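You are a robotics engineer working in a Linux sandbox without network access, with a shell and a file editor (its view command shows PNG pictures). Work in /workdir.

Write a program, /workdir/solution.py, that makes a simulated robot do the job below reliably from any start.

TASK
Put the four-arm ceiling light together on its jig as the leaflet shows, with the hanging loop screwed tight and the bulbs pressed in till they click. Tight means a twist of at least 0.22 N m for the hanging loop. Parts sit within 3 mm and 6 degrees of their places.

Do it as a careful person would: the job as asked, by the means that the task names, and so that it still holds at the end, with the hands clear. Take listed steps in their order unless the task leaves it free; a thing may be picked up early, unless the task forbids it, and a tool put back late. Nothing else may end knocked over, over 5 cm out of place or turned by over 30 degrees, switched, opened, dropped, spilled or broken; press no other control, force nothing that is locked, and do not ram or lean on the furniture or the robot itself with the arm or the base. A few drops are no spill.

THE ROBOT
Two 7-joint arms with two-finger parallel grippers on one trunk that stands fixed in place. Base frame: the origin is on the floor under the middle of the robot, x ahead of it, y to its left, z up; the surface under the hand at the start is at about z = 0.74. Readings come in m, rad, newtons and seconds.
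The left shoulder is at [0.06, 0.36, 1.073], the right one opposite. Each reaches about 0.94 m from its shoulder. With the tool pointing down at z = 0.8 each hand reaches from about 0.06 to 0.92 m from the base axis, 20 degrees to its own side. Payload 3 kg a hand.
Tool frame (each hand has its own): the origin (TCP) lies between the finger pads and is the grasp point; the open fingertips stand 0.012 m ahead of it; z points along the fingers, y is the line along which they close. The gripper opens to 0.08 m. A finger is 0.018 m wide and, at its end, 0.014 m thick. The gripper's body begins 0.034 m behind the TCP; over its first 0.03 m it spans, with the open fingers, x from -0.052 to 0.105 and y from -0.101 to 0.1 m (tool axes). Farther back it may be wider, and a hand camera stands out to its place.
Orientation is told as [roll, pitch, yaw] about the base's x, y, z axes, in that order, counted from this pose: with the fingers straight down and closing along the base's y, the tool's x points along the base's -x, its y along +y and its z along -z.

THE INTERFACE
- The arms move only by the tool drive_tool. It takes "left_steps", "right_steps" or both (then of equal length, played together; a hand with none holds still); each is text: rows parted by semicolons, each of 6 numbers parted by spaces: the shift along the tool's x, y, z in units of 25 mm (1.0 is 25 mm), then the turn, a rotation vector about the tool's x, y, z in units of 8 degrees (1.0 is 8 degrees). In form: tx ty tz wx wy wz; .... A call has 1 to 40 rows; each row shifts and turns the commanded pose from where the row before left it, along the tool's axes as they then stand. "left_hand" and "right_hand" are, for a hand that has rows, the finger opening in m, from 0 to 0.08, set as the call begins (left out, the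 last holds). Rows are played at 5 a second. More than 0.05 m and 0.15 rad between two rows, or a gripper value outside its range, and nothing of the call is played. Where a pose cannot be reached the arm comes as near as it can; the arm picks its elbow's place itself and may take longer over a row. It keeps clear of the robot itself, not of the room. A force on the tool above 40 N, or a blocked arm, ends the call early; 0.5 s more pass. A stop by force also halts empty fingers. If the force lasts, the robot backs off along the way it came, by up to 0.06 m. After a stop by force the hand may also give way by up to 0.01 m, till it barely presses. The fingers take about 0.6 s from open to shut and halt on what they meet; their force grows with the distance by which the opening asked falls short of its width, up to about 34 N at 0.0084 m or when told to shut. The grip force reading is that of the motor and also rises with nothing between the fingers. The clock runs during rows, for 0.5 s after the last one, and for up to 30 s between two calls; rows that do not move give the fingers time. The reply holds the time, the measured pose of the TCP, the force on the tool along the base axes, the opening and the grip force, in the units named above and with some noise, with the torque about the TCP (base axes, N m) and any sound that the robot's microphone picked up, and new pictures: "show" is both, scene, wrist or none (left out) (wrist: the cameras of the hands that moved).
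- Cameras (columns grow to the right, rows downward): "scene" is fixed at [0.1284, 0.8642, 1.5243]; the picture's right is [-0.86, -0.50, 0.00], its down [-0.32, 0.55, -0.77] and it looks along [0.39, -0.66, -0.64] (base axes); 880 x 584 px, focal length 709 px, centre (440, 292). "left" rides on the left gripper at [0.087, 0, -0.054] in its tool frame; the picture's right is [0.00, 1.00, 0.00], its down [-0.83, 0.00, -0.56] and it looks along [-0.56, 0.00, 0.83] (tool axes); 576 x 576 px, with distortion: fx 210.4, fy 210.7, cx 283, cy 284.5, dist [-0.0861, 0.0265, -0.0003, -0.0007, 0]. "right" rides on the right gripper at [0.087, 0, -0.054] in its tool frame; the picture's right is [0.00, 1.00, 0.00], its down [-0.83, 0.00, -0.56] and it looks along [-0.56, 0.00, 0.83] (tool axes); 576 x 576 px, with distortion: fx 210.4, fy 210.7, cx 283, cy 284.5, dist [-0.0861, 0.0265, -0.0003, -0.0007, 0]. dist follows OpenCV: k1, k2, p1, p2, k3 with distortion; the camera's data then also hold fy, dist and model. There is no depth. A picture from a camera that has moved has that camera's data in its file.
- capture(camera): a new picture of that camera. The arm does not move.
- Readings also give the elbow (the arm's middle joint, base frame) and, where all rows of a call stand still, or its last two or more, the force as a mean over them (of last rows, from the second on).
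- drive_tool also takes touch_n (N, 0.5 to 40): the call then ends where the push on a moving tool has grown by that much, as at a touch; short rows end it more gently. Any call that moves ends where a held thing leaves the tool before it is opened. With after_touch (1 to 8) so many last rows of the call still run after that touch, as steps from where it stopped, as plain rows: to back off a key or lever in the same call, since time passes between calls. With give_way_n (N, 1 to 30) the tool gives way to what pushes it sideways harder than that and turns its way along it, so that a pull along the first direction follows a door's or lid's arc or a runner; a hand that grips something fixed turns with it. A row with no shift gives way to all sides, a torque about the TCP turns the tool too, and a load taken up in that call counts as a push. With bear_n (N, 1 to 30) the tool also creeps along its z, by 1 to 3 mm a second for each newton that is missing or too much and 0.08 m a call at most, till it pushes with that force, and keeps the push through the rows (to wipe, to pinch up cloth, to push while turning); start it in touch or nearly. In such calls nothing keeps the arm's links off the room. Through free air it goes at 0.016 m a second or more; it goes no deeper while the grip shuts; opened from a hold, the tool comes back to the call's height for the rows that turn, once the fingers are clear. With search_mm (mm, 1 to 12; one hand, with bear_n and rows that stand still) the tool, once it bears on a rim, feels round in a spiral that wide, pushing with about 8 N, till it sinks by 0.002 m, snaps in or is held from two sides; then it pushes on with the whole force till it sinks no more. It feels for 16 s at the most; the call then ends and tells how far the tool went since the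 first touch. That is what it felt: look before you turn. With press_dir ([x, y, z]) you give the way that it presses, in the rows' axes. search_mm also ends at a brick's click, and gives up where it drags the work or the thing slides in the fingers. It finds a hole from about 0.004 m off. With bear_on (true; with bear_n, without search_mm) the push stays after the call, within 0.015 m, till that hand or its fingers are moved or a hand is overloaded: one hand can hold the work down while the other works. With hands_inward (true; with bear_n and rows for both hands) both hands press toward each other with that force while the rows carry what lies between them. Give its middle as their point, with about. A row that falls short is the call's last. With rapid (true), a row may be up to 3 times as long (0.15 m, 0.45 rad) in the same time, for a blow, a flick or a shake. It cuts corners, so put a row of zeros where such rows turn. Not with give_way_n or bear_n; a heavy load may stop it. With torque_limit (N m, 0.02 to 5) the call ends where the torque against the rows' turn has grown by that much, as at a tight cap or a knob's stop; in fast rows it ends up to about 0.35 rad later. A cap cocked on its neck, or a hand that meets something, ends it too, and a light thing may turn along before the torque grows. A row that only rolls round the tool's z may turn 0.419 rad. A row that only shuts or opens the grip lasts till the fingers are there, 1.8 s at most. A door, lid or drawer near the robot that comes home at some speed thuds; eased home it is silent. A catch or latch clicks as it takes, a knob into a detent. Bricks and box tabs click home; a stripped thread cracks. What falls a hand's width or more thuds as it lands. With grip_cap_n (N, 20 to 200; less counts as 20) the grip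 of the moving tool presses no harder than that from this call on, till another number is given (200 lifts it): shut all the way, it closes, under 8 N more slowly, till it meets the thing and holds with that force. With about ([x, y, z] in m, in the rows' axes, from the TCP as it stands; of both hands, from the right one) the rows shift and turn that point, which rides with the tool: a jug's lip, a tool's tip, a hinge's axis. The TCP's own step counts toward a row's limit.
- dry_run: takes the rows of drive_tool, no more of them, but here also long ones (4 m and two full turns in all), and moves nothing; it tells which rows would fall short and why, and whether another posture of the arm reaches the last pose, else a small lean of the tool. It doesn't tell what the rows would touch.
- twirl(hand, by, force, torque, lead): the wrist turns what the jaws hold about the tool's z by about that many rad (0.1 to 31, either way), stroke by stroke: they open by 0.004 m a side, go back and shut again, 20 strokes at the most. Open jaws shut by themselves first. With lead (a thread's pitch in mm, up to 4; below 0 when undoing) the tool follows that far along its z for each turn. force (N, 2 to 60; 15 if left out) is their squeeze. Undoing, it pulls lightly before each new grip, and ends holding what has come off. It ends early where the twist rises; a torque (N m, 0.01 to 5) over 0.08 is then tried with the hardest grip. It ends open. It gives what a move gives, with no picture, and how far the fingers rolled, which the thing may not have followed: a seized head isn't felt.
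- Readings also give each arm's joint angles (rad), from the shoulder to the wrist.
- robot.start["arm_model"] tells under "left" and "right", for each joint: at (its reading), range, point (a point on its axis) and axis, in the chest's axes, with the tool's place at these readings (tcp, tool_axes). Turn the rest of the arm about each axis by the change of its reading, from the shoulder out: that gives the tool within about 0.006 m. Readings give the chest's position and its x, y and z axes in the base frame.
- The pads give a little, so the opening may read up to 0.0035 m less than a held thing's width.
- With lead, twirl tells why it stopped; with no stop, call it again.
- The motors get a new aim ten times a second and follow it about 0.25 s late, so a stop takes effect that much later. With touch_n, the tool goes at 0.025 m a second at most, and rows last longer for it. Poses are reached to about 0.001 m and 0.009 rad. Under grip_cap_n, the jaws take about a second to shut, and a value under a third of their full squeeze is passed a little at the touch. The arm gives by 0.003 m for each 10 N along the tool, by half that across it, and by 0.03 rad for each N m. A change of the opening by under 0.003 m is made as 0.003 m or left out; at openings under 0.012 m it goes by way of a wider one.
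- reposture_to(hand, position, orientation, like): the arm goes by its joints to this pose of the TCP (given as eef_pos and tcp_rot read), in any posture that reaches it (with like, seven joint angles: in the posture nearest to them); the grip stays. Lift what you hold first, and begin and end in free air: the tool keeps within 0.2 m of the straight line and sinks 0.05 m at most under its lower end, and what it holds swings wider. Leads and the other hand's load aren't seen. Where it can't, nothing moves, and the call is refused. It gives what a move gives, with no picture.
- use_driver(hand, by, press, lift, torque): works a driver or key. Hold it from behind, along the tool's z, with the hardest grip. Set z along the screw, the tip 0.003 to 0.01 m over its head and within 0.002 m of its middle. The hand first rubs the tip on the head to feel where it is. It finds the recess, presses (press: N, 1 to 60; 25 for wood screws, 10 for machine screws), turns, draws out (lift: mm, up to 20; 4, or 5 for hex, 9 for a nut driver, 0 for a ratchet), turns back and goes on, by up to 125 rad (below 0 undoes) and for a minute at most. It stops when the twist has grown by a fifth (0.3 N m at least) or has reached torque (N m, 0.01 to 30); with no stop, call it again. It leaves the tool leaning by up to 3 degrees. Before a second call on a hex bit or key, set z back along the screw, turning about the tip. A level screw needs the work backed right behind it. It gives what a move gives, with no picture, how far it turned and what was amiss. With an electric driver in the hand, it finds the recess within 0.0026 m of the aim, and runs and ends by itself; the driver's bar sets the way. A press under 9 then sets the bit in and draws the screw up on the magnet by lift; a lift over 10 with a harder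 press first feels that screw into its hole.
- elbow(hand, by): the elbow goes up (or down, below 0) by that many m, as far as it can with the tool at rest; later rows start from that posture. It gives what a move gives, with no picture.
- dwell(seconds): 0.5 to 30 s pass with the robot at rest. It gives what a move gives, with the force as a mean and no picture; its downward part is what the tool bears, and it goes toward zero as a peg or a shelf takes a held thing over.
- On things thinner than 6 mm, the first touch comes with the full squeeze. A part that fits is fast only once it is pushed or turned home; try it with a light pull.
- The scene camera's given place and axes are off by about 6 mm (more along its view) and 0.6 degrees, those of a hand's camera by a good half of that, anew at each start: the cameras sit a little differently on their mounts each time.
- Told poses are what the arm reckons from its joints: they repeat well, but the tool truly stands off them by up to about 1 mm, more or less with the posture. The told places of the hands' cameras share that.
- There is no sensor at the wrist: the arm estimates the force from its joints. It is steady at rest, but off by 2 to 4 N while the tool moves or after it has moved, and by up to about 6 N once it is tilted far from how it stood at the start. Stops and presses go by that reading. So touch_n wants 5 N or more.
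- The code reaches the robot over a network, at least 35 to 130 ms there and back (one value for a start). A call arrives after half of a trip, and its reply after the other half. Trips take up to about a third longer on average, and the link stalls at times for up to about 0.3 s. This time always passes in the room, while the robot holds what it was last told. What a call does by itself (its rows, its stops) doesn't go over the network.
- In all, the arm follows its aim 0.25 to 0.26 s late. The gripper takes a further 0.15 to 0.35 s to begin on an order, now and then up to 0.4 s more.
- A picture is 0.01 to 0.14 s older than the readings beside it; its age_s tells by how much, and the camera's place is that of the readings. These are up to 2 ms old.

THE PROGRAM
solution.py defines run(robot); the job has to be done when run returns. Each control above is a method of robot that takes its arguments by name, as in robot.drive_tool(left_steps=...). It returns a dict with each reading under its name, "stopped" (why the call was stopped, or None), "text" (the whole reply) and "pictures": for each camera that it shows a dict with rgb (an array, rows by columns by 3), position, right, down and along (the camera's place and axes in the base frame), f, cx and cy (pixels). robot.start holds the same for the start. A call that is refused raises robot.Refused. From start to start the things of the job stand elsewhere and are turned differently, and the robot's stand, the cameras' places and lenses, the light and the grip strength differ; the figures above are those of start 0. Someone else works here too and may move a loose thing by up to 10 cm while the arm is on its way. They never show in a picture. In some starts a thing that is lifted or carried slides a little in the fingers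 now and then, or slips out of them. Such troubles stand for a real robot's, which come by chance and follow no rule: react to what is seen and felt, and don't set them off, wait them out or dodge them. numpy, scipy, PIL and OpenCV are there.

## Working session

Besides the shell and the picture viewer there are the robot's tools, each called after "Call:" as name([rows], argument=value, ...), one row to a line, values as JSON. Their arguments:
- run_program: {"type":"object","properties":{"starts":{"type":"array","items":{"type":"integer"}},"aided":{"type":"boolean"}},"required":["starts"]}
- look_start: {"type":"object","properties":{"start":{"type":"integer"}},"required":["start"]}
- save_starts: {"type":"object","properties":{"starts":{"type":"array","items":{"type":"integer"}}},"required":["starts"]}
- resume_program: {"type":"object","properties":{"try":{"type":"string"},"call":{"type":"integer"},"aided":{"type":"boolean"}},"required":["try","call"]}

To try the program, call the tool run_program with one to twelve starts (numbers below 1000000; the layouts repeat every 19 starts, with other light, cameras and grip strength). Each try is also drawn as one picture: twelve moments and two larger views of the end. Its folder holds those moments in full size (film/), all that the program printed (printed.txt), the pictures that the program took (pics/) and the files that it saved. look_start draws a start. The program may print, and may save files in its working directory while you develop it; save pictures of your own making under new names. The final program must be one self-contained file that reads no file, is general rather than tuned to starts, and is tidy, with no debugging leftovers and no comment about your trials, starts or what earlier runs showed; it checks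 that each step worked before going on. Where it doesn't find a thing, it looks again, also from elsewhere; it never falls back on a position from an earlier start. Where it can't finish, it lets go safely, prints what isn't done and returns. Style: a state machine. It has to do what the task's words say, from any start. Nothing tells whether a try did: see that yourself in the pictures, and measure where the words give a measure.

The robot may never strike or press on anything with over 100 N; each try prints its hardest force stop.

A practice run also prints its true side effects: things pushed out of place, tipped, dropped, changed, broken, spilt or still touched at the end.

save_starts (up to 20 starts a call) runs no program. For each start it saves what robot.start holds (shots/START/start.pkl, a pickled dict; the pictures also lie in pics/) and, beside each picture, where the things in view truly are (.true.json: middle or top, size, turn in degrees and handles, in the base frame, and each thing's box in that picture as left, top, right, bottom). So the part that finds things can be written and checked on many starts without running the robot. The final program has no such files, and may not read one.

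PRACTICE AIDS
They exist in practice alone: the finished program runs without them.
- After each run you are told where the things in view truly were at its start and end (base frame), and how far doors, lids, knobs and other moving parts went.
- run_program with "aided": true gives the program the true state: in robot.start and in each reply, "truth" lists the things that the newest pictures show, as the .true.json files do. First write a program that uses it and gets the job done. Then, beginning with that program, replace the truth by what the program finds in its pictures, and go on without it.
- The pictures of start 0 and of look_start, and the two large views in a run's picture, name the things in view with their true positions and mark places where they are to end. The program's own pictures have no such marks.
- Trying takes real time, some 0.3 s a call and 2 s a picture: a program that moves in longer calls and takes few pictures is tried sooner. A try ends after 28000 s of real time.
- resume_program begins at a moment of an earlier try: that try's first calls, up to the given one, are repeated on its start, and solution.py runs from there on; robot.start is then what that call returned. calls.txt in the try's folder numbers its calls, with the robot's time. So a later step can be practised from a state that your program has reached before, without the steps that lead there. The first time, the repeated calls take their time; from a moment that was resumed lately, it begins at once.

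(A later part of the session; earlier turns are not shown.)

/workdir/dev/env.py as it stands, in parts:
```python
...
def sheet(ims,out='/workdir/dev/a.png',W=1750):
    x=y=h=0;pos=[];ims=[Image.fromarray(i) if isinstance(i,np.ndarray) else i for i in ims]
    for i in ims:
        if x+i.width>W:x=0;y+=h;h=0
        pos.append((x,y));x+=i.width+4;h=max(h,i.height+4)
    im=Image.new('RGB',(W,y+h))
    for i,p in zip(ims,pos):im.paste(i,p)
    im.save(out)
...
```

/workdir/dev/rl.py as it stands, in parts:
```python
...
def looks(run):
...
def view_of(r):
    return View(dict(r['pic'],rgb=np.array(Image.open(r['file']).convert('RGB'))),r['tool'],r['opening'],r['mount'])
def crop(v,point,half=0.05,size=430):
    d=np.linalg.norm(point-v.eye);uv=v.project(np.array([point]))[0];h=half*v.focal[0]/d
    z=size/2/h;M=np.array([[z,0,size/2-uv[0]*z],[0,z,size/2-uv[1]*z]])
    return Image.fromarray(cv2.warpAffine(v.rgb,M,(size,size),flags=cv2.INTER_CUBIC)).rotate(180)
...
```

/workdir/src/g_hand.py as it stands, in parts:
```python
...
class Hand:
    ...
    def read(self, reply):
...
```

```bash
cd /workdir; cat dev/lg.sh; echo; sh dev/lg.sh 032_start63 251 273 m | cut -c1-260; ls runs/032_start63 | head -20; cat dev/hooks.py | head -150
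```

```text
# usage: lg.sh RUN FROM TO  (log)   |  lg.sh RUN FROM TO m (moves)
if [ -z "$4" ]; then awk -v a=$2 -v b=$3 '{c=substr($0,2,4)+0} c>=a&&c<=b' /workdir/runs/$1/log.txt | sed -e 's/  */ /g' | cut -c1-165
else awk -v a=$2 -v b=$3 '{c=substr($0,2,4)+0} c>=a&&c<=b' /workdir/runs/$1/moves.txt | sed -e 's/ q \[[^]]*\]//; s/  */ /g; s/; the commanded.*//; s/stopped in row/STOP/; s/the force on the tool changed by as much as was asked/touch/; s/drive //' | cut -c1-200; fi

[ 251 768.5] l 10 {} -> [649.6 180.2 930.1] [ 0.1 0. 45.3] F [-0.8 -1.3 0.3] T [0.13, -0.02, -0.13] w 45.5 
[ 252 769.2] l 1 {} -> [649.8 180.4 930.4] [ 0.1 0. 45.1] F [-0.7 -1.3 0.3] T [0.12, -0.02, -0.13] w 45.5 
[ 253 770.6] l 1 {'left_hand': 0.0} -> [650.3 180.6 930.4] [ 0.1 0.1 45. ] F [-0.5 -1. 0.3] T [0.04, -0.08, -0.15] w 5.3 
[ 254 775.6] l 18 {'torque_limit': 0.28} -> [650.1 179.8 930. ] [ 0. 0. -72.3] F [ 0.5 0.1 -0.1] T [-0.03, -0.06, 0.14] w 5.3 ['STOP 13 (left hand): the torque grew by the amount asked
[ 255 777.4] l 6 {'torque_limit': 0.28} -> [649.6 179.9 929.8] [ 0. 0.1 -134.8] F [-0.8 -1.4 0. ] T [0.05, -0.02, 0.07] w 5.3 
[ 256 778.7] l 1 {'left_hand': 0.046} -> [649.6 179.9 929.8] [ 0. 0. -134.8] F [-0.4 -1.4 -0.1] T [0.04, -0.02, 0.09] w 45.5 
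[ 257 781.3] l 10 {} -> [650.3 180.2 930.2] [-0.2 -0.1 45.4] F [-0.2 -1.3 -0.2] T [0.09, 0.01, -0.05] w 45.5 
[ 258 782.0] l 1 {} -> [650.4 180.3 928.9] [-0.1 -0.1 45.2] F [-0.2 -1.4 -0.2] T [0.06, -0.05, 0.03] w 45.5 
[ 259 783.4] l 1 {'left_hand': 0.0} -> [650.2 180.5 928.9] [-0.1 -0.1 45.2] F [-0.7 -0.8 -0.2] T [0.07, -0.03, 0.06] w 5.3 
[ 260 788.3] l 18 {'torque_limit': 0.28} -> [649.9 180.2 928.4] [ 0. 0. -135.] F [-1. -1.2 -2.2] T [0.08, -0.13, -0.05] w 5.3 
[ 261 790.4] l 1 {'left_hand': 0.046} -> [649.6 180.1 929.4] [ 0. 0. -135.] F [-0.8 -1. -1.3] T [0.04, -0.08, -0.07] w 45.5 
[ 262 792.9] l 10 {} -> [649.9 180.3 929.4] [ 0.2 0.2 45.3] F [-0.6 -0.7 0.2] T [0.06, 0.04, 0.17] w 45.5 
[ 263 793.7] l 1 {} -> [650. 180.3 929.4] [ 0.2 0.2 45.1] F [-0.6 -0.6 0.1] T [0.06, 0.05, 0.18] w 45.5 
[ 264 795.2] l 1 {'left_hand': 0.0} -> [650.5 180.6 929.2] [ 0.1 -0.3 45.2] F [-0.5 -0.1 1.2] T [0.08, 0.06, 0.15] w 5.3 
[ 265 800.2] l 18 {'torque_limit': 0.28} -> [649.7 179.4 928.8] [ 0.1 -0.2 -121.9] F [-2.9 -1.7 0.8] T [0.09, -0.15, 0.39] w 5.9 ['STOP 18 (left hand): the torque grew by the amount asked
[ 266 801.7] l 3 {'torque_limit': 0.28} -> [649.3 178.8 928.8] [ 0.2 0. -134.5] F [-3.2 -2.5 -0.7] T [-0.01, -0.13, 0.49] w 9.5 
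[ 267 803.3] l 1 {'left_hand': 0.046} -> [649.3 178.7 928.8] [ 0.4 0. -134.3] F [-0.4 -0.4 -0.6] T [0.05, -0.11, 0.0] w 46.2 
[ 268 805.8] l 10 {} -> [650.1 179.9 928.6] [-0.2 0.3 44.5] F [-0.7 -0.5 -0.5] T [0.01, -0.07, 0.06] w 46.2 
[ 269 806.6] l 1 {} -> [649.5 180.4 928.9] [ 0.2 -0.2 44.5] F [-0.8 -0.9 -0.6] T [-0.02, -0.08, 0.03] w 46.2 
[ 270 807.8] l 1 {'left_hand': 0.0} -> [650. 180.2 928.9] [ 0.1 -0.1 45.3] F [-0.4 -1.9 -0.7] T [0.0, -0.03, 0.49] w 9.8 
[ 271 808.9] l 1 {'left_hand': 0.046} -> [650. 180.2 929. ] [ 0.1 -0.1 44.8] F [-0.6 -1.6 -0.8] T [0.09, -0.02, 0.08] w 45.8 
[ 272 810.4] l 5 {} -> [649.6 180.2 979.1] [ 0.1 -0.1 44.8] F [ 0.9 -0.7 -1.1] T [0.1, 0.1, 0.02] w 45.8 
[ 273 814.2] l 15 {'left_hand': 0.046} -> [649.8 180.5 985.1] [ 0.2 -0.1 -27.7] F [ 0.8 -1.5 -0.7] T [0.07, 0.04, 0.0] w 45.8 
calls.txt
ck
film
film.png
log.txt
looks.pkl
moves.txt
pics
printed.txt
solution.py
# ---- dev hooks: logging and checkpoints (not part of the final program)
import pickle,os,time,io,traceback,resource
np.set_printoptions(precision=1,suppress=True,linewidth=220)
DEV=dict(call=0,t=0.0,truth=[],job=None,f=None,t0=time.time(),looks={})
SHAPES=dict(JIG=JIG,RACK=RACK,SLEEVE=SLEEVE,ARM=ARM,COLUMN=COLUMN,LOOP=LOOP,DISH=DISH,TUBE=TUBE,BULB=BULB)
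SN={v:k for k,v in SHAPES.items()}
def log(*a):
    if DEV['f'] is None:DEV['f']=open('log.txt','a')
    print(f"[{DEV['call']:4d} {DEV['t']:6.0f}]",*a,file=DEV['f'],flush=True)
def statics():
    S={('shape',k):v for k,v in SHAPES.items()}
    S.update({('rest',i):r for i,r in enumerate(RESTS)});S.update({('up',SN[k]):r for k,r in UPRIGHT.items()})
    S.update({('tum',SN[k]):r for k,r in TUMBLED.items()})
    S.update({('state',s.name):s for s in State})
    return S
def dump(obj,robot):
    ids={id(v):k for k,v in statics().items()};ids[id(robot)]=('robot',0)
    class P(pickle.Pickler):
        def persistent_id(s,o):
            if isinstance(o,type) and globals().get(o.__name__) is o:return ('class',o.__name__)
            if isinstance(o,dict) and 'pictures' in o:return ('reply',0)
            return ids.get(id(o))
    b=io.BytesIO();P(b,2).dump(obj);return __import__('zlib').compress(b.getvalue(),1)
def load(data,robot):
    S=statics();S['robot',0]=robot;S['reply',0]=robot.start if robot else {}
    class U(pickle.Unpickler):
        def persistent_load(s,k):return globals()[k[1]] if k[0]=='class' else S[tuple(k)]
    return U(io.BytesIO(__import__('zlib').decompress(data))).load()
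class Spy:
    def __init__(s,robot):s._r=robot;s.start=robot.start;s.Refused=robot.Refused
    def __getattr__(s,name):
        def call(**k):
            try:r=getattr(s._r,name)(**k)
            except s.Refused as e:
                log('REFUSED',name,e);raise
            DEV['call']+=1;DEV['t']=r['time']
            if r.get('pictures'):DEV['truth']=r.get('truth',[])
            extra=[l for l in r['text'].split('\n') if l and not l.startswith(('stops so','left_','right_','time','chest','left joints','right joints','picture'))]
            side=k.get('hand') or ('left' if 'left_steps' in k else 'right')
            opts={a:(np.round(b,4).tolist() if not isinstance(b,str) else b) for a,b in k.items() if not a.endswith('_steps')}
            n=len(k.get(side+'_steps','').split(';'))
            with open('moves.txt','a') as f:
                print(f"[{DEV['call']:4d} {DEV['t']:6.1f}]",name[:5],side[0],n,opts,'->',np.array(r[side+'_eef_pos'])*1e3,np.degrees(r[side+'_tcp_rot']),'F',np.array(r.get(side+'_mean force',r[side+'_wrist_force'])),'T',r[side+'_torque'],'w',round(r[side+'_width']*1e3,1),'q',r[side+'_joint angles'],extra or '',file=f)
            if extra and not any('as much as was asked' in e for e in extra):log('   !',[e[:150] for e in extra])
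            return r
        return call
def true_centre(shape,place):
    return apply(place,{ARM:np.array([-.04375,0,.0375]),BULB:Z*.028,COLUMN:Z*.0425,DISH:Z*.007,TUBE:Z*.0205}.get(shape,shape.middle))
def vs_truth(shape,place):
    key={ARM:'arm',BULB:'bulb',COLUMN:'column',DISH:'dish',TUBE:'tube',LOOP:'loop'}.get(shape)
    c=true_centre(shape,place);T=[t for t in DEV['truth'] if key and key in t['name']]
    if not T:return ''
    t=min(T,key=lambda t:np.linalg.norm(t['centre']-c))
    s=f"ERR {(c-t['centre'])*1e3} tilt {math.degrees(angle_between(place[:3,2],Z)):.1f}/{t['tilt']}"
    if shape is ARM:s+=f" dyaw {math.degrees(wrap(heading(place[:3,0])-t['yaw']*DEG)):.1f}"
    return s
def wrapm(cls,name,after):
    f=getattr(cls,name)
    def g(s,*a,**k):
        r=f(s,*a,**k);after(s,r,*a,**k);return r
    setattr(cls,name,g)
def _look(h,v):
    R=v.told[:3,:3]
    with open('looks.pkl','ab') as f:
        pickle.dump(dict(call=DEV['call'],side=h.side,pic=dict(position=v.told[:3,3],right=R[:,0],down=R[:,1],along=R[:,2],f=v.focal[0],fy=v.focal[1],cx=v.centre[0],cy=v.centre[1],dist=v.lens),tool=v.tool,opening=v.opening,mount=h.mount,truth=DEV['truth']),f)
wrapm(Hand,'look',_look)
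_settle=Hand.settle
def settle(h):
    e=(h.tool-h.aim)[:3,3]*1e3;r=np.degrees(turn_vector(h.tool[:3,:3]@h.aim[:3,:3].T))
    log('    settle',e,r)
    _settle(h)
Hand.settle=settle
wrapm(Job,'tighten',lambda j,r:log('  NOTE tight',j.bench.loop_seat.fast,'idle',j.idle_twist))
wrapm(Bench,'support',lambda b,r,t,*a,**k:log('    support',SN[t.shape],t.middle*1e3,None if r is None else round(r,2),vs_truth(t.shape,t.place)))
_measure=measure
def measure(shape,place,views,ways,*a,**k):
    r=_measure(shape,place,views,ways,*a,**k);DEV['last']=(r[1],(r[0]-place)[:3,3]*1e3,np.degrees(turn_vector(r[0][:3,:3]@place[:3,:3].T)))
    return r
def last():return 'sup %.2f moved %s %s'%DEV['last']
wrapm(Job,'measure_hold',lambda j,r,v,*a:log('    hold',r,last(),vs_truth(j.move.thing.shape,v.tool@j.hold)))
wrapm(Job,'measure_seat',lambda j,r,seat,*a:log('    seat',last(),None if r is None else r[:3,3]*1e3))
wrapm(Hand,'lower',lambda h,r,tool,*a,**k:log('    lower gap %.1f'%(r*1e3),'xy',(h.tool-tool)[:2,3]*1e3,'F',h.force,'stop' if h.stopped else ''))
wrapm(Hand,'grip',lambda h,r,o:o==0 and log('    grip w %.1f'%(h.width*1e3)))
wrapm(Job,'follow_route',lambda j,r,h,end,*a,**k:r or log('    ROUTE FAILED',h.side,end[:3,3]*1e3,h.stopped))
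def describe(m):
    if m.thing is None:return 'no move'
    g=m.grip
    if isinstance(g,Drag):return f'{m.hand.side} {SN[m.thing.shape]} {m.thing.middle*1e3} cost {m.cost:.1f} DRAG z {m.tool[2,:3].round(2).tolist()} by {(m.goal-m.thing.place)[:2,3]*1e3}'
    if isinstance(g,Pinch):return f'{m.hand.side} {SN[m.thing.shape]} {m.thing.middle*1e3} cost {m.cost:.1f} PINCH {g.point*1e3} z {m.tool[2,:3].round(2).tolist()} -> ASIDE {m.goal[:3,3]*1e3} {m.goal[2,2]:.2f} {m.taker and m.taker.side}'
    return f"{m.hand.side} {SN[m.thing.shape]} {m.thing.middle*1e3} cost {m.cost:.1f} along {g.point[2]*1e3:.0f} aside {g.aside*1e3:.0f} skew {g.skew/DEG:.0f} pitch {g.pitch/DEG:.0f} open {g.opening*1e3:.0f} yaw {yaw_of(m.tool)/DEG:.0f} -> {'SEAT' if m.seat else 'ASIDE'} {m.goal[:3,3]*1e3}"
def dev_step(job,state,robot):
    DEV['job']=job
    os.makedirs('ck',exist_ok=True)
    if DEV['call']!=DEV.get('ckcall'):
        DEV['ckcall']=DEV['call'];open(f"ck/{DEV['call']}_{DEV['t']:.1f}.ck",'wb').write(dump((job,state,DEV['call']),robot))
    c=time.process_time();log(state.name)
    return c
def _wrap_state(name):
    f=getattr(Job,name)
    def g(job):
        c=dev_step(job,State[name.upper()],DEV['robot']);DEV['state']=name
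        if name=='choose' and (DEV['t']>FAULT.get('until',1e9) or FAULT.get('arms') and job.bench.seats[0].part or FAULT.get('arms') and len(job.bench.open_seats(ARM))<4):return State.DONE
        try:r=f(job)
        except Exception:
            log(traceback.format_exc());raise
        if name=='inspect':log('  INSPECTED')
        if name=='choose' and r is State.APPROACH:log('  MOVE',describe(job.move),'cpu %.1f'%(time.process_time()-c))
        if name in('survey','search') and job.bench:log('  missing',{SN[k]:v for k,v in job.bench.missing().items()},'cal',len(job.calibrated),'cpu %.1f'%(time.process_time()-c))
        if name in('survey',) and job.bench:
            for t in job.bench.things:log('     ',SN[t.shape],t.middle*1e3,'%.2f'%t.score,'tilt %.0f'%math.degrees(angle_between(t.place[:3,2],Z)))
        return r
    setattr(Job,name,g)
for _s in State:
    if _s is not State.DONE:_wrap_state(_s.name.lower())
FAULT=eval(open('/workdir/dev/faults.txt').read())
_drive=Hand.drive
def drive(h,path,stride=0.04,swing=0.13,**k):
    job=DEV['job']
    if job.hold is not None and h is job.move.hand and stride==0.022 and DEV.get('state')=='carry' and DEV.get('rolled') is not job.move:
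        DEV['rolled']=job.move;rng=DEV.setdefault('rng',np.random.default_rng(int(abs(job.bench.jig.place[:2,3].sum())*1e6)+FAULT.get('seed',0)))
        name=SN[job.move.thing.shape];n=DEV.setdefault('drops',collections.Counter())
        poses=stepped([h.aim,*path],stride,swing)
        if rng.random()<FAULT.get(name,0) and n[name]<2 and len(poses)>8:
            n[name]+=1;m=rng.integers(2,min(len(poses)-4,16 if rng.random()<.75 else 999))
            if not _drive(h,poses[1:m],stride=0.023,swing=0.135):return False
            _drive(h,poses[m:m+3],stride=0.023,swing=0.135,opening=h.width+0.02)
            _drive(h,[],rest=2);_drive(h,[],rest=3,opening=0)
            log('PRINT injected drop',name,h.tool[:3,3]*1e3)
            h.stopped='the held thing left the tool';return False
    return _drive(h,path,stride,swing,**k)
Hand.drive=drive
_push=Job.push_for_click
def push(j,hand,seat):
    if FAULT.get('nopress') and j.hold is not None and j.counts[State.PRESS]%2:
        seat.fast=hand.heard_click;log('PRINT injected no press',seat.fast);return
    _push(j,hand,seat);log('    click',seat.fast,hand.force)
Job.push_for_click=push
_ft=find_tumbled
def find_tumbled(views,shape,*a):
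    c=time.process_time();t=_ft(views,shape,*a);log('NOTE tumbled',SN[shape],len(views),t and (t.middle*1e3,round(t.score,2),vs_truth(shape,t.place)),'cpu %.0f'%(time.process_time()-c));return t
_find=find
def find(views,wanted,low,high,known=()):
    r=_find(views,wanted,low,high,known)
    for t in r[1][:4]:log('    hint',SN[t.shape],t.middle*1e3,round(t.score,2))
    for t in r[0] if len(known)>1 else []:log('NOTE found',SN[t.shape],t.middle*1e3,round(t.score,2),vs_truth(t.shape,t.place))
    return r
_print=print
def print(*a,**k):
    if 'file' not in k:log('PRINT',*a)
    _print(*a,**k)
```

```bash
cd /workdir; cat src/c_parts.py
```

```text
# --------------------------------------------------- drawings of the parts

LINE = "line"
BRASS, BLACK, PALE, WOOD = range(4)
QUARTERS = [k * math.pi / 2 for k in range(4)]

JIG = Shape(
    Lathe(BRASS, (0, 25), (38, 25), (38, 58.8, LINE), (3.9, 58.8), (3.9, 155.2, LINE), (0, 155.2)),
    Lathe(WOOD, (0, 0), (46, 0), (46, 25, LINE), (0, 25)),
    *[Block(WOOD, (101, -14, -1), (129, 14, 35), a) for a in QUARTERS],
    *[Block(WOOD, (0, -14, -1), (105, 14, 9), a) for a in QUARTERS],
    cuts=[Block(BRASS, (13.9, -5.1, 48), (38, 5.1, 58.8), a) for a in QUARTERS]
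    + [Block(BRASS, (14.2, -4.8, 48.3), (40, 4.8, 60), a) for a in QUARTERS])

RACK = Shape(Block(WOOD, (-45, -45, -1), (45, 45, 15)),
             *[Block(BLACK, (23.5, 23.5, 10), (32.5, 32.5, 15.1), a) for a in QUARTERS])

SLEEVE = Shape(Lathe(WOOD, (19, 0), (28, 0), (28, 144), (25, 150), (20, 150, LINE), (19, 149)),
               Lathe(BLACK, (0, 0), (19.5, 0), (19.5, 149), (0, 149)))

ARM = Shape(
    Block(BRASS, (-100.5, -4.5, 13.2), (0, 4.5, 24.2)),
    Block(BRASS, (-100.5, -4.5, 0), (-88.6, 4.5, 14)),
    Lathe(BRASS, (0, 0), (10.7, 0, LINE), (6, 6), (8.8, 10), (8.8, 23), (12.9, 26), (12.9, 29, LINE), (0, 29)),
    Lathe(BLACK, (0, 28), (8.45, 28), (8.45, 73.8), (7.3, 75), (6.1, 75, LINE), (5.4, 73.5), (5.4, 63), (0, 63)))

COLUMN = Shape(
    Lathe(BRASS, (4.4, 0), (38, 0), (38, 3, LINE), (14, 11), (8.5, 16), (11.5, 20), (15.8, 32), (16.8, 42),
          (12.5, 56), (8.2, 70), (12, 79), (12, 85, LINE), (4.4, 85, LINE)))

LOOP = Shape(
    Lathe(BRASS, (0, 12), (4.3, 12), (4.3, 0, LINE), (10.45, 0, LINE), (10.45, 13, LINE), (6.5, 18.8), (0, 18.8)),
    Ring(BRASS, 31.7, 13.5, 2.6))

DISH = Shape(
    Lathe(PALE, (9.15, 0, LINE), (18, 0), (28.7, 6), (28.7, 14.3, LINE), (26, 14.3, LINE), (25.5, 8), (17, 4),
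          (9.15, 4, LINE)))

TUBE = Shape(Lathe(PALE, (9.4, 0, LINE), (11.75, 0, LINE), (11.75, 41.2, LINE), (9.4, 41.2, LINE)))

BULB = Shape(
    Lathe(PALE, (0, 0), (4.7, 0, LINE), (4.7, 13.5), (0, 13.5)),
    Lathe(PALE, (0, 12.5), (5.4, 12.5), (10.3, 17.5), (12.4, 24), (12.3, 31), (9.7, 43), (5.7, 52), (1.7, 58),
          (0, 58.5)))

SOCKET_RADIUS = 115 * MM    # from the rod to a socket of the finished light
POST_TOP = 35 * MM          # heights on the jig, over the bench
HUB_TOP = 59 * MM
ROD_TIP = 155 * MM
COLUMN_TOP = 85 * MM        # over its own foot
CUP_TOP = 29 * MM           # heights on an arm, over its foot
DISH_FLOOR = 33 * MM
BULB_FOOT = 64.5 * MM
BULB_TIP = 58.5 * MM        # over its own foot
THREAD = 6.5 * MM           # how far over its seat the loop rests before it is screwed down
PITCH = 1 * MM


FINGER = np.array([(12, 9, 0, 14.3), (-6, 9, 0, 14.5), (-7, 9, 7, 15), (-22, 10.3, 14, 26), (-35, 10.5, 13, 26.5)]) * MM


def finger_sections(opening):
    """Corners of the cross-sections of both fingers, tip first, in the tool frame."""
    return np.array([[[(front * half, side * (opening / 2 + y), z)
                       for front, y in ((1, inner), (1, outer), (-1, outer), (-1, inner))]
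                      for z, half, inner, outer in FINGER] for side in (-1, 1)])
```

```bash
cd /workdir; cat src/e_fit.py; grep -n "def plan_screwing" -A22 src/i_plan.py; cat dev/rl.py; cat dev/v1.py
```

```text
# ------------------------------------------------- measuring by the outline

def shifts(*vectors):
    """Ways in which a pose may be off: one row (shift, turn about the origin) for each."""
    return [np.r_[v, 0, 0, 0] for v in vectors]


def turns(pivot, *vectors):
    return [np.r_[np.cross(pivot, v), v] for v in vectors]


def moved(matrix, twist):
    pivot = matrix[:3, 3]
    return shifted(turned_about(matrix, twist[3:], pivot), twist[:3] + np.cross(twist[3:], pivot))


class Outline:
    """The lines of a shape in some views, and the edges that the pictures have near them.

    For a carried shape the pose is told in the tool frame."""

    STEP = 0.25     # pixels between the samples across a line

    def __init__(self, shape, place, views, others=(), carried=False):
        self.sights = []
        for view in views:
            carrier = view.tool if carried else np.eye(4)
            frame = carrier @ place
            away = np.linalg.norm(apply(frame, shape.middle) - view.eye)
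            points, tangents = shape.outline(apply(inverse(frame), view.eye), np.clip(away / 110, MM, 3 * MM))
            points, tangents = apply(frame, points), tangents @ frame[:3, :3].T
            seen = view.shows(view.project(points))
            for other, other_place in others:
                back = inverse(other_place)
                seen[seen] = ~other.hides(apply(back, points[seen]), apply(back, view.eye), 0.3 * MM)
            if seen.any():
                points, uv = points[seen], view.project(points[seen])
                along = unit(view.project(points + tangents[seen] * 1e-4) - uv)
                across = along[:, ::-1] * [1, -1]
                gain = np.stack([((view.project(points + axis * 1e-5) - uv) * across).sum(1) / 1e-5
                                 for axis in carrier[:3, :3].T], 1)
                lever = np.c_[gain, np.cross(apply(inverse(carrier), points), gain)]
                self.sights.append((view, uv, along, across, lever))
        self.levers = np.vstack([np.zeros((0, 6))] + [sight[-1] for sight in self.sights])

    def edges(self, reach):
        """For each sample, the strength (0 to 1) of the edges at each offset, and their exact offsets."""
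        ticks = np.arange(-round(reach / self.STEP) - 3, round(reach / self.STEP) + 4) * self.STEP
        strengths, offsets = [], []
        for view, uv, along, across, _ in self.sights:
            spots = uv[:, None] + ticks[:, None] * across[:, None]
            before, middle, after = (sample(view.rgb, spots + k * along[:, None], cv2.INTER_CUBIC).astype(np.float32)
                                     for k in (-0.9, 0, 0.9))
            colour = (before + middle + after) / 3
            rise = np.linalg.norm(colour[:, 4:] - colour[:, :-4], axis=-1)
            slant = np.linalg.norm(after - before, axis=-1)[:, 3:-3] / 1.8
            faint = 4 + 0.07 * colour.mean(-1)[:, 3:-3]
            low, top, high = rise[:, :-2], rise[:, 1:-1], rise[:, 2:]
            peak = (top >= low) & (top > high) & view.shows(spots[:, 3:-3])
            strengths.append(peak * top ** 2 / (top ** 2 + faint ** 2 + 2 * slant ** 2))
            offsets.append(ticks[3:-3] + self.STEP * peak * 0.5 * (low - high) / np.minimum(low + high - 2 * top, -1e-6))
        return np.vstack(strengths), np.vstack(offsets)

    def best_match(self, ways):
        """The amounts of the given ways of moving that bring most lines onto edges."""
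        slopes = self.levers @ ways.T
        reach = float(np.clip(2.2 * np.percentile(np.linalg.norm(slopes, axis=1), 90), 2, 24))
        strength, _ = self.edges(reach)
        rows, middle = np.arange(len(slopes)), strength.shape[1] // 2
        chance = np.random.default_rng(0)
        tries, scatter = np.zeros((1, len(ways))), 1.1
        for width in (max(reach / 6, 1.0), max(reach / 12, 0.8), 0.7, 0.6):
            wide = cv2.GaussianBlur(strength.astype(np.float32), (0, 1), width / self.STEP) * width / self.STEP * 2.5
            wide = np.pad(np.minimum(wide, 1), ((0, 0), (1, 1)))
            tries = np.repeat(tries, 600 // len(tries), 0)
            tries = tries + scatter * chance.standard_normal(tries.shape)
            columns = np.clip(np.rint(tries @ slopes.T / self.STEP) + middle + 1, 0, wide.shape[1] - 1).astype(int)
            scores = wide[rows, columns].mean(1) - 0.006 * (tries ** 2).sum(1)
            tries, scatter = tries[np.argsort(-scores)[:12]], scatter * 0.35
        return tries[0]

    def nearest_edges(self, reach):
        strength, offset = self.edges(reach)
        chosen = np.arange(len(offset)), (strength * np.exp(-0.5 * (offset / (0.6 * reach)) ** 2)).argmax(1)
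        return strength[chosen], offset[chosen]

    def support(self):
        """The share of the lines that lie on an edge."""
        if len(self.levers) < 12:
            return 0.0
        strength, offset = self.nearest_edges(1.5)
        return float(np.mean(strength * np.exp(-0.5 * (offset / 0.7) ** 2)))


def measure(shape, place, views, ways, others=(), carried=False):
    """Fits a pose to the pictures.  Returns it with the share of the outline that agrees."""
    ways, gone = np.array(ways), np.zeros(len(ways))
    for reach in (None, 2.5, 1.5, 1.5):
        outline = Outline(shape, place, views, others, carried)
        if len(outline.levers) < 12:
            return place, 0.0
        if reach is None:
            step = outline.best_match(ways)
        else:
            slopes, step = outline.levers @ ways.T, np.zeros(len(ways))
            strength, offset = outline.nearest_edges(reach)
            for _ in range(6):
                weight = strength / (1 + ((offset - slopes @ step) / (0.3 * reach)) ** 2)
                step = np.linalg.solve(slopes.T @ (slopes * weight[:, None]) + 1.5 * np.eye(len(ways)),
                                       slopes.T @ (weight * offset) - 1.5 * gone)
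        place, gone = moved(place, step @ ways), gone + step
    return place, Outline(shape, place, views, others, carried).support()
364:def plan_screwing(hands, ring, terrain):
365-    """The hand that can best turn the loop in half turns, and the yaw at which its strokes end."""
366-    tools = np.array([pose(ring, tool_rotation(yaw)) for yaw in YAWS])
367-    choices = []
368-    for hand in hands:
369-        costs = strain(hand, tools, terrain, crowding(tools, terrain))
370-        for k, yaw in enumerate(YAWS):
371-            choices.append((np.roll(costs, 3 - k)[:17].max(), hand, yaw))
372-    return min(choices, key=lambda choice: choice[0])[1:]
exec(open('/workdir/dev/env.py').read())
def looks(run):
    out={};d=glob.glob(f'/workdir/runs/{run}')[0];f=open(d+'/looks.pkl','rb')
    while True:
        try:r=pickle.load(f)
        except EOFError:break
        r['dir']=d;out[r['call']]=r
    pics=[p for p in sorted(glob.glob(d+'/pics/*.png'),key=lambda p:int(os.path.basename(p).split('_')[0])) if 'scene' not in p]
    pos=np.array([json.load(open(p[:-3]+'json'))['position'] for p in pics]);k=0
    for r in out.values():
        while k<len(pics) and np.abs(pos[k]-r['pic']['position']).max()>1e-6:k+=1
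        r['file']=pics[k] if k<len(pics) else None;k+=1
    return out
def view_of(r):
    return View(dict(r['pic'],rgb=np.array(Image.open(r['file']).convert('RGB'))),r['tool'],r['opening'],r['mount'])
def crop(v,point,half=0.05,size=430):
    d=np.linalg.norm(point-v.eye);uv=v.project(np.array([point]))[0];h=half*v.focal[0]/d
    z=size/2/h;M=np.array([[z,0,size/2-uv[0]*z],[0,z,size/2-uv[1]*z]])
    return Image.fromarray(cv2.warpAffine(v.rgb,M,(size,size),flags=cv2.INTER_CUBIC)).rotate(180)
def devmod():
    g=globals()
    exec(compile(open('/workdir/src/z_run.py').read(),'z_run','exec'),g)
    src=open('/workdir/dev/hooks.py').read()
    exec(src[:src.index('class Spy')].replace("open('log.txt','a')","sys.stdout"),g)
def ck(run,call):
    fs=glob.glob(f'/workdir/runs/{run}/ck/*.ck');f=max((f for f in fs if int(os.path.basename(f).split('_')[0])<=call),key=lambda f:int(os.path.basename(f).split('_')[0]))
    return load(open(f,'rb').read(),None)
devmod()
exec(open('/workdir/dev/rl.py').read())
ims=[]
for run,cs,p in (('031_start25',[47,53,75,81],(.611,.268,.75)),('031_start68',[74,81,83],(.676,.06,.75)),('031_start49',[82],(.676,.06,.75))):
  L=looks(run)
  for c in cs:
    c=min(k for k in L if k>=c)
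    v=view_of(L[c]);ims.append(crop(v,np.array(p),0.06,400))
sheet(ims,W=1620)
```

```bash
cd /workdir; sh dev/lg.sh 032_start63 44 56 m; sh dev/lg.sh 032_start63 40 60; grep -n "class Drag" -B1 -A25 src/i_plan.py; grep -n "def plan_dragging" -A45 src/i_plan.py
```

```text
[ 44 214.4] repos r 1 {'hand': 'right', 'position': [0.2992, -0.5999, 1.1507], 'like': [-0.789, -0.7039, 0.0, 2.5106, 0.0043, 1.3364, -0.7939], 'orientation': [0.004, -0.002, 0.004]} -> [ 299.6 -599.9
[ 45 224.0] l 40 {'left_hand': 0.0} -> [582.6 423.2 973.9] [ 0. -0.2 -40.8] F [-0.3 0.3 -0.9] T [-0.12, -0.02, 0.05] w 0.0 
[ 46 228.4] l 19 {'left_hand': 0.0} -> [619.6 249.1 844.4] [ 0.3 0. -60.2] F [-0.7 0.6 0.2] T [-0.12, 0.12, -0.11] w 0.0 
[ 47 229.3] l 2 {'show': 'wrist'} -> [619.6 249.1 844.4] [ 0.3 0. -60.2] F [-0.7 0.5 0.3] T [-0.11, 0.13, -0.11] w 0.0 
[ 48 231.0] l 5 {} -> [621.6 249.7 786. ] [ 0.3 0. -60.2] F [0.6 0.7 0.5] T [-0.08, 0.17, 0.1] w 0.0 
[ 49 232.7] l 11 {'touch_n': 5} -> [621.2 249.2 773.2] [ 0.3 0. -60.2] F [-0.5 -0.4 0.9] T [-0.04, -0.08, 0.11] w 0.0 ["STOP 6 (left hand): touch
[ 50 236.6] l 17 {'touch_n': 20} -> [619.9 303.8 772.6] [ 0.2 0. -60.1] F [-0.9 -0.2 1.2] T [0.06, -0.01, 0.06] w 2.8 ['STOP 17 (left hand): the force on the tool passed its limit at 40 N (the reading
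[ 51 238.1] l 5 {} -> [619.4 304.1 821.6] [ 0.2 -0.1 -60.1] F [-0.2 -0.1 0.6] T [-0.08, 0.1, -0.02] w 0.0 
[ 52 244.5] l 25 {'left_hand': 0.08} -> [651. 275.7 899.7] [ -0.1 0.1 -165.1] F [-0.3 0.7 -0.3] T [-0.09, 0.05, 0.0] w 80.1 
[ 53 245.5] l 2 {'show': 'wrist'} -> [651. 275.7 899.7] [ -0.1 0.1 -165. ] F [-0.4 0.8 -0.3] T [-0.1, 0.03, 0.01] w 80.1 
[ 54 250.7] l 23 {'left_hand': 0.08} -> [602.6 304.3 900.2] [ 0. -0.1 -75.1] F [-0.7 0.2 0.2] T [-0.02, -0.06, -0.12] w 80.1 
[ 55 251.7] l 2 {'show': 'wrist'} -> [602.5 304.3 900.2] [ 0. -0.1 -75.2] F [-0.6 0.2 0.3] T [-0.04, -0.06, -0.11] w 80.1 
[ 56 256.9] l 23 {'left_hand': 0.08} -> [573. 255.5 900.2] [ 0. -0.1 15. ] F [-0.5 0.6 0.3] T [-0.2, 0.1, -0.07] w 80.1 
[ 41 169] settle [ 0.1 -0.3 -0.5] [-0.1 0.2 0.1]
[ 41 169] missing {} cal 2 cpu 39.9
[ 41 169] JIG [650.3 180.4 817.1] 0.62 tilt 0
[ 41 169] RACK [ 719.8 -205. 747. ] 0.67 tilt 0
[ 41 169] SLEEVE [ 750.2 -440.7 815. ] 0.61 tilt 0
[ 41 169] ARM [459.5 170.5 777.5] 0.67 tilt 0
[ 41 169] ARM [533.7 514.4 777.5] 0.70 tilt 0
[ 41 169] ARM [538.7 621.9 777.5] 0.70 tilt 0
[ 41 169] ARM [662.3 358.1 777.5] 0.69 tilt 0
[ 41 169] COLUMN [747.8 562.3 782.5] 0.70 tilt 0
[ 41 169] LOOP [611.9 266.3 747.1] 0.51 tilt 102
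[ 41 169] DISH [352.8 -92.6 747.1] 0.58 tilt 0
[ 41 169] DISH [685.7 -66.5 747.1] 0.72 tilt 0
[ 41 169] DISH [ 923.8 -224.7 747.1] 0.66 tilt 0
[ 41 169] DISH [ 586.6 -252.2 747.1] 0.65 tilt 0
[ 41 169] BULB [387. 106.2 752. ] 0.73 tilt 92
[ 41 169] BULB [616.1 -26.4 752. ] 0.64 tilt 94
[ 41 169] BULB [ 772.2 -107.6 751.6] 0.65 tilt 94
[ 41 169] BULB [652.6 84.6 751.2] 0.62 tilt 93
[ 41 169] TUBE [ 561.5 -126. 760.6] 0.67 tilt 0
[ 41 169] TUBE [ 706.3 -293.1 760.6] 0.72 tilt 0
[ 41 169] TUBE [ 508.8 -194. 760.6] 0.66 tilt 0
[ 41 169] TUBE [ 842.8 -135.2 760.6] 0.64 tilt 0
[ 41 169] CHOOSE
[ 41 169] MOVE left LOOP [611.9 266.3 747.1] cost 9.0 DRAG z [0.0, 0.0, -1.0] by [ 0. 60.] cpu 7.9
[ 41 169] APPROACH
[ 47 229] settle [-0.1 -0.4 0.9] [ 0.1 -0.2 -0.2]
[ 47 229] support LOOP [612.2 265.8 746.9] 0.59 
[ 47 229] DRAG
[ 49 233] lower gap 12.1 xy [ 0.8 -0.2] F [-0.5 -0.4 0.9] stop
[ 50 237] ! ['stopped in row 17 (left hand): the force on the tool passed its limit at 40 N (the readings are from after the stop); the commanded pose is now the me'
[ 51 238] SEARCH
[ 53 246] settle [ 0.2 -0.5 -0.3] [ 0.1 -0.1 -0. ]
[ 55 252] settle [ 0.7 -0.2 0.2] [-0.1 -0. -0.2]
[ 57 258] settle [-0.5 0. 0.2] [ 0. -0.1 -0.1]
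[ 57 258] support ARM [459.7 170.4 777.5] 0.69 ERR [-0.3 0.4 0.5] tilt 0.0/0 dyaw 0.0
[ 57 258] support ARM [662.4 358.1 777.5] 0.66 ERR [0.3 0.1 0.5] tilt 0.0/0 dyaw 0.0
[ 57 258] NOTE found LOOP [602.4 323.9 747.9] 0.59 
[ 57 258] missing {} cal 2 cpu 2.6
[ 57 258] CHOOSE
[ 57 258] MOVE left BULB [652.6 84.6 751.2] cost 2.5 along 29 aside 0 skew 0 pitch 0 open 39 yaw -50 -> ASIDE [529.1 -20. 753.7] cpu 1.2
[ 57 258] APPROACH
[ 59 270] settle [-0.7 0.4 -0.5] [ 0.1 -0.1 0. ]
[ 59 270] support BULB [652.4 84.6 751.7] 0.6 ERR [-0.3 0.5 -0.3] tilt 92.7/94
[ 59 270] GRASP
82-
83:class Drag(Grip):
84-    """No grip at all: the shut fingertips press on top of a low part to drag it."""
85-
86-    def __init__(self):
87-        super().__init__(0, 0, 0, 0, 5, False)
88-
89-    def tools(self, top):
90-        tips, tools = finger_sections(0)[:, 0].reshape(-1, 3), []
91-        for rotation in [tool_rotation(yaw, pitch * DEG) for yaw in YAWS for pitch in LEANS]:
92-            corners = tips @ rotation.T
93-            tools.append(pose(top - corners[corners[:, 2] < corners[:, 2].min() + MM].mean(0), rotation))
94-        return np.array(tools)
95-
96-    def follow(self, tool, before, place):
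97-        return shifted(tool, (place - before)[:3, 3])
98-
99-
100-HOVER = 0.07    # the distance from which a part is measured before it is taken
101-LEANS = (0, -20, 20, -35, 35, 45)
102-SLIGHT = (0, -12, 12)
103-YAWS = np.arange(24) * 15 * DEG
104-
105-
106-def grips(along, width, cost=0.0, pitches=LEANS, fitting=(), **how):
107-    """Grips at several pitches, with wide and narrow gaps between the open fingers and the part."""
108-    upright = fitting[0] if fitting else 0
280:def plan_dragging(hands, thing, terrain, bare):
281-    """The best move that drags a low part to where it is easier to take."""
282-    drag, best, points = Drag(), Move(), apply(thing.place, thing.shape.points)
283-    top = points[points[:, 2] > points[:, 2].max() - MM].mean(0)
284-    if top[2] > BENCH + 0.036:
285-        return best
286-    tools, fingers = drag.tools(top), finger_points(0)
287-    tools = tools[crowding(tools, terrain, fingers) < np.inf]
288-    for shift in [level(yaw) * length for length in (0.06, 0.03) for yaw in YAWS if len(tools)]:
289-        swept = points + np.linspace(unit(shift) * 6 * MM, shift, 8)[:, None] + Z * 3 * MM
290-        if terrain.room(swept).min() < 0 or not bare.ravel()[cells_of(top + shift)]:
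291-            continue
292-        ways = [np.array([shifted(tool, shift * share - Z * 3 * MM) for tool in tools]) for share in (0, 0.5, 1)]
293-        rolling = 0 if stands(thing.place) else 2 * abs(np.cross(unit(shift), thing.place[:3, 2])[2])
294-        costs = np.max([crowding(way, terrain, fingers) for way in ways], 0) + drag.cost + rolling + 5 * (1 + tools[:, 2, 2])
295-        costs = np.array([np.maximum(*[strain(hand, way, terrain, costs) for way in ways[::2]]) for hand in hands])
296-        if costs.min() < best.cost:
297-            which, k = np.unravel_index(costs.argmin(), costs.shape)
298-            moved = Thing(thing.rest, shifted(thing.place, shift))
299-            cost = costs.min() + cheapest(takes(hands, moved, terrain)).cost
300-            best = cheapest([best, Move(cost, thing, hands[which], drag, tools[k], moved.place)])
301-    return best
302-
303-
304-def plan_turning_over(hands, thing, terrain, bare):
305-    """The best move that takes a dish from behind and lets the other hand set it down the right way up."""
306-    places = np.array([UPRIGHT[DISH].at(spot, yaw) for yaw in YAWS[::2]
307-                       for spot in open_spots(terrain, bare, DISH.radius, thing.middle)]).reshape(-1, 4, 4)
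308-    tools, options, best = places @ inverse(HANDED_OVER), takes(hands, thing, terrain), Move()
309-    for giver, taker in (hands, hands[::-1]):
310-        take = cheapest(move for move in options if move.hand is giver and move.hold[2, 2] > 0.98)
311-        if take.thing and len(places):
312-            costs = strain(taker, tools, terrain, take.cost + crowding(tools, terrain, finger_points(0.072)))
313-            best = cheapest([best, Move(costs.min(), thing, giver, take.grip, take.tool, places[costs.argmin()], taker=taker)])
314-    return best
315-
316-
317-HANDED_OVER = inverse(STANDING_GRIPS[DISH][0].tool(pose(Z * BENCH), 0)) @ pose(Z * BENCH)     # a dish in the taker's hand
318-
319-
320-def cost_from(hands, shape, places, seats, terrain):
321-    """What it would cost the better hand to fit a part from each of the places (twelve headings at each spot)."""
322-    if flipped(places[0]):
323-        return np.full(len(places), 8.0)
324-    grip = min(grips_for(shape, places[0]), key=lambda grip: (not grip.fits, grip.cost))
325-    tools = np.array([grip.tool(place, heading(place[:3, 0 if stands(place) else 2])) for place in places])
```

```bash
cd /workdir; sed -n '/^\[  50 /p' runs/032_start63/moves.txt; cat > dev/v5.py <<'EOF'
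exec(open('/workdir/dev/rl.py').read())
L=looks('032_start63');ims=[]
for c,p in ((47,(.612,.27,.75)),(53,(.61,.31,.75)),(55,(.61,.31,.75)),(57,(.61,.31,.75))):
    v=view_of(L[c]);ims.append(crop(v,np.array(p),0.06,400))
for c in (199,274,282,290):
    v=view_of(L[c]);ims.append(crop(v,np.array((.65,.18,.912)),0.04,400))
sheet(ims,W=1620)
EOF
python dev/v5.py; grep -h "passed its limit" runs/03[0-2]*/moves.txt | cut -c1-250
```

```text
[  50  236.6] drive l 17 {'touch_n': 20} -> [619.9 303.8 772.6] [  0.2   0.  -60.1] F [-0.9 -0.2  1.2] T [0.06, -0.01, 0.06] w 2.8 q [-0.204, 0.595, 0.276, 2.133, -0.36, 0.454, -0.7] ['stopped in row 17 (left hand): the force on the tool passed its limit at 40 N (the readings are from after the stop); the commanded pose is now the measured one']
[  80  319.4] drive l 1 {'left_hand': 0.0} -> [670.6  60.  772.7] [  0.9 -20.1 -81. ] F [0.5 2.5 3.6] T [-0.24, 0.05, 0.09] w 0.0 q [0.096, 0.824, 0.353, 1.803, 0.131, 0.372, -1.21] ['stopped in row 1 (left hand): the force on the tool passed its lim
[ 152  674.6] drive r 1 {'right_hand': 0.0} -> [681.1  57.2 772.1] [ -0.3  19.8 114.1] F [-0.4 -2.   3.8] T [0.21, 0.22, 0.07] w 0.0 q [0.415, 1.155, 0.414, 1.079, -0.801, 1.159, -0.974] ['stopped in row 1 (right hand): the force on the tool passed i
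[  50  236.6] drive l 17 {'touch_n': 20} -> [619.9 303.8 772.6] [  0.2   0.  -60.1] F [-0.9 -0.2  1.2] T [0.06, -0.01, 0.06] w 2.8 q [-0.204, 0.595, 0.276, 2.133, -0.36, 0.454, -0.7] ['stopped in row 17 (left hand): the force on the tool passed its l
```

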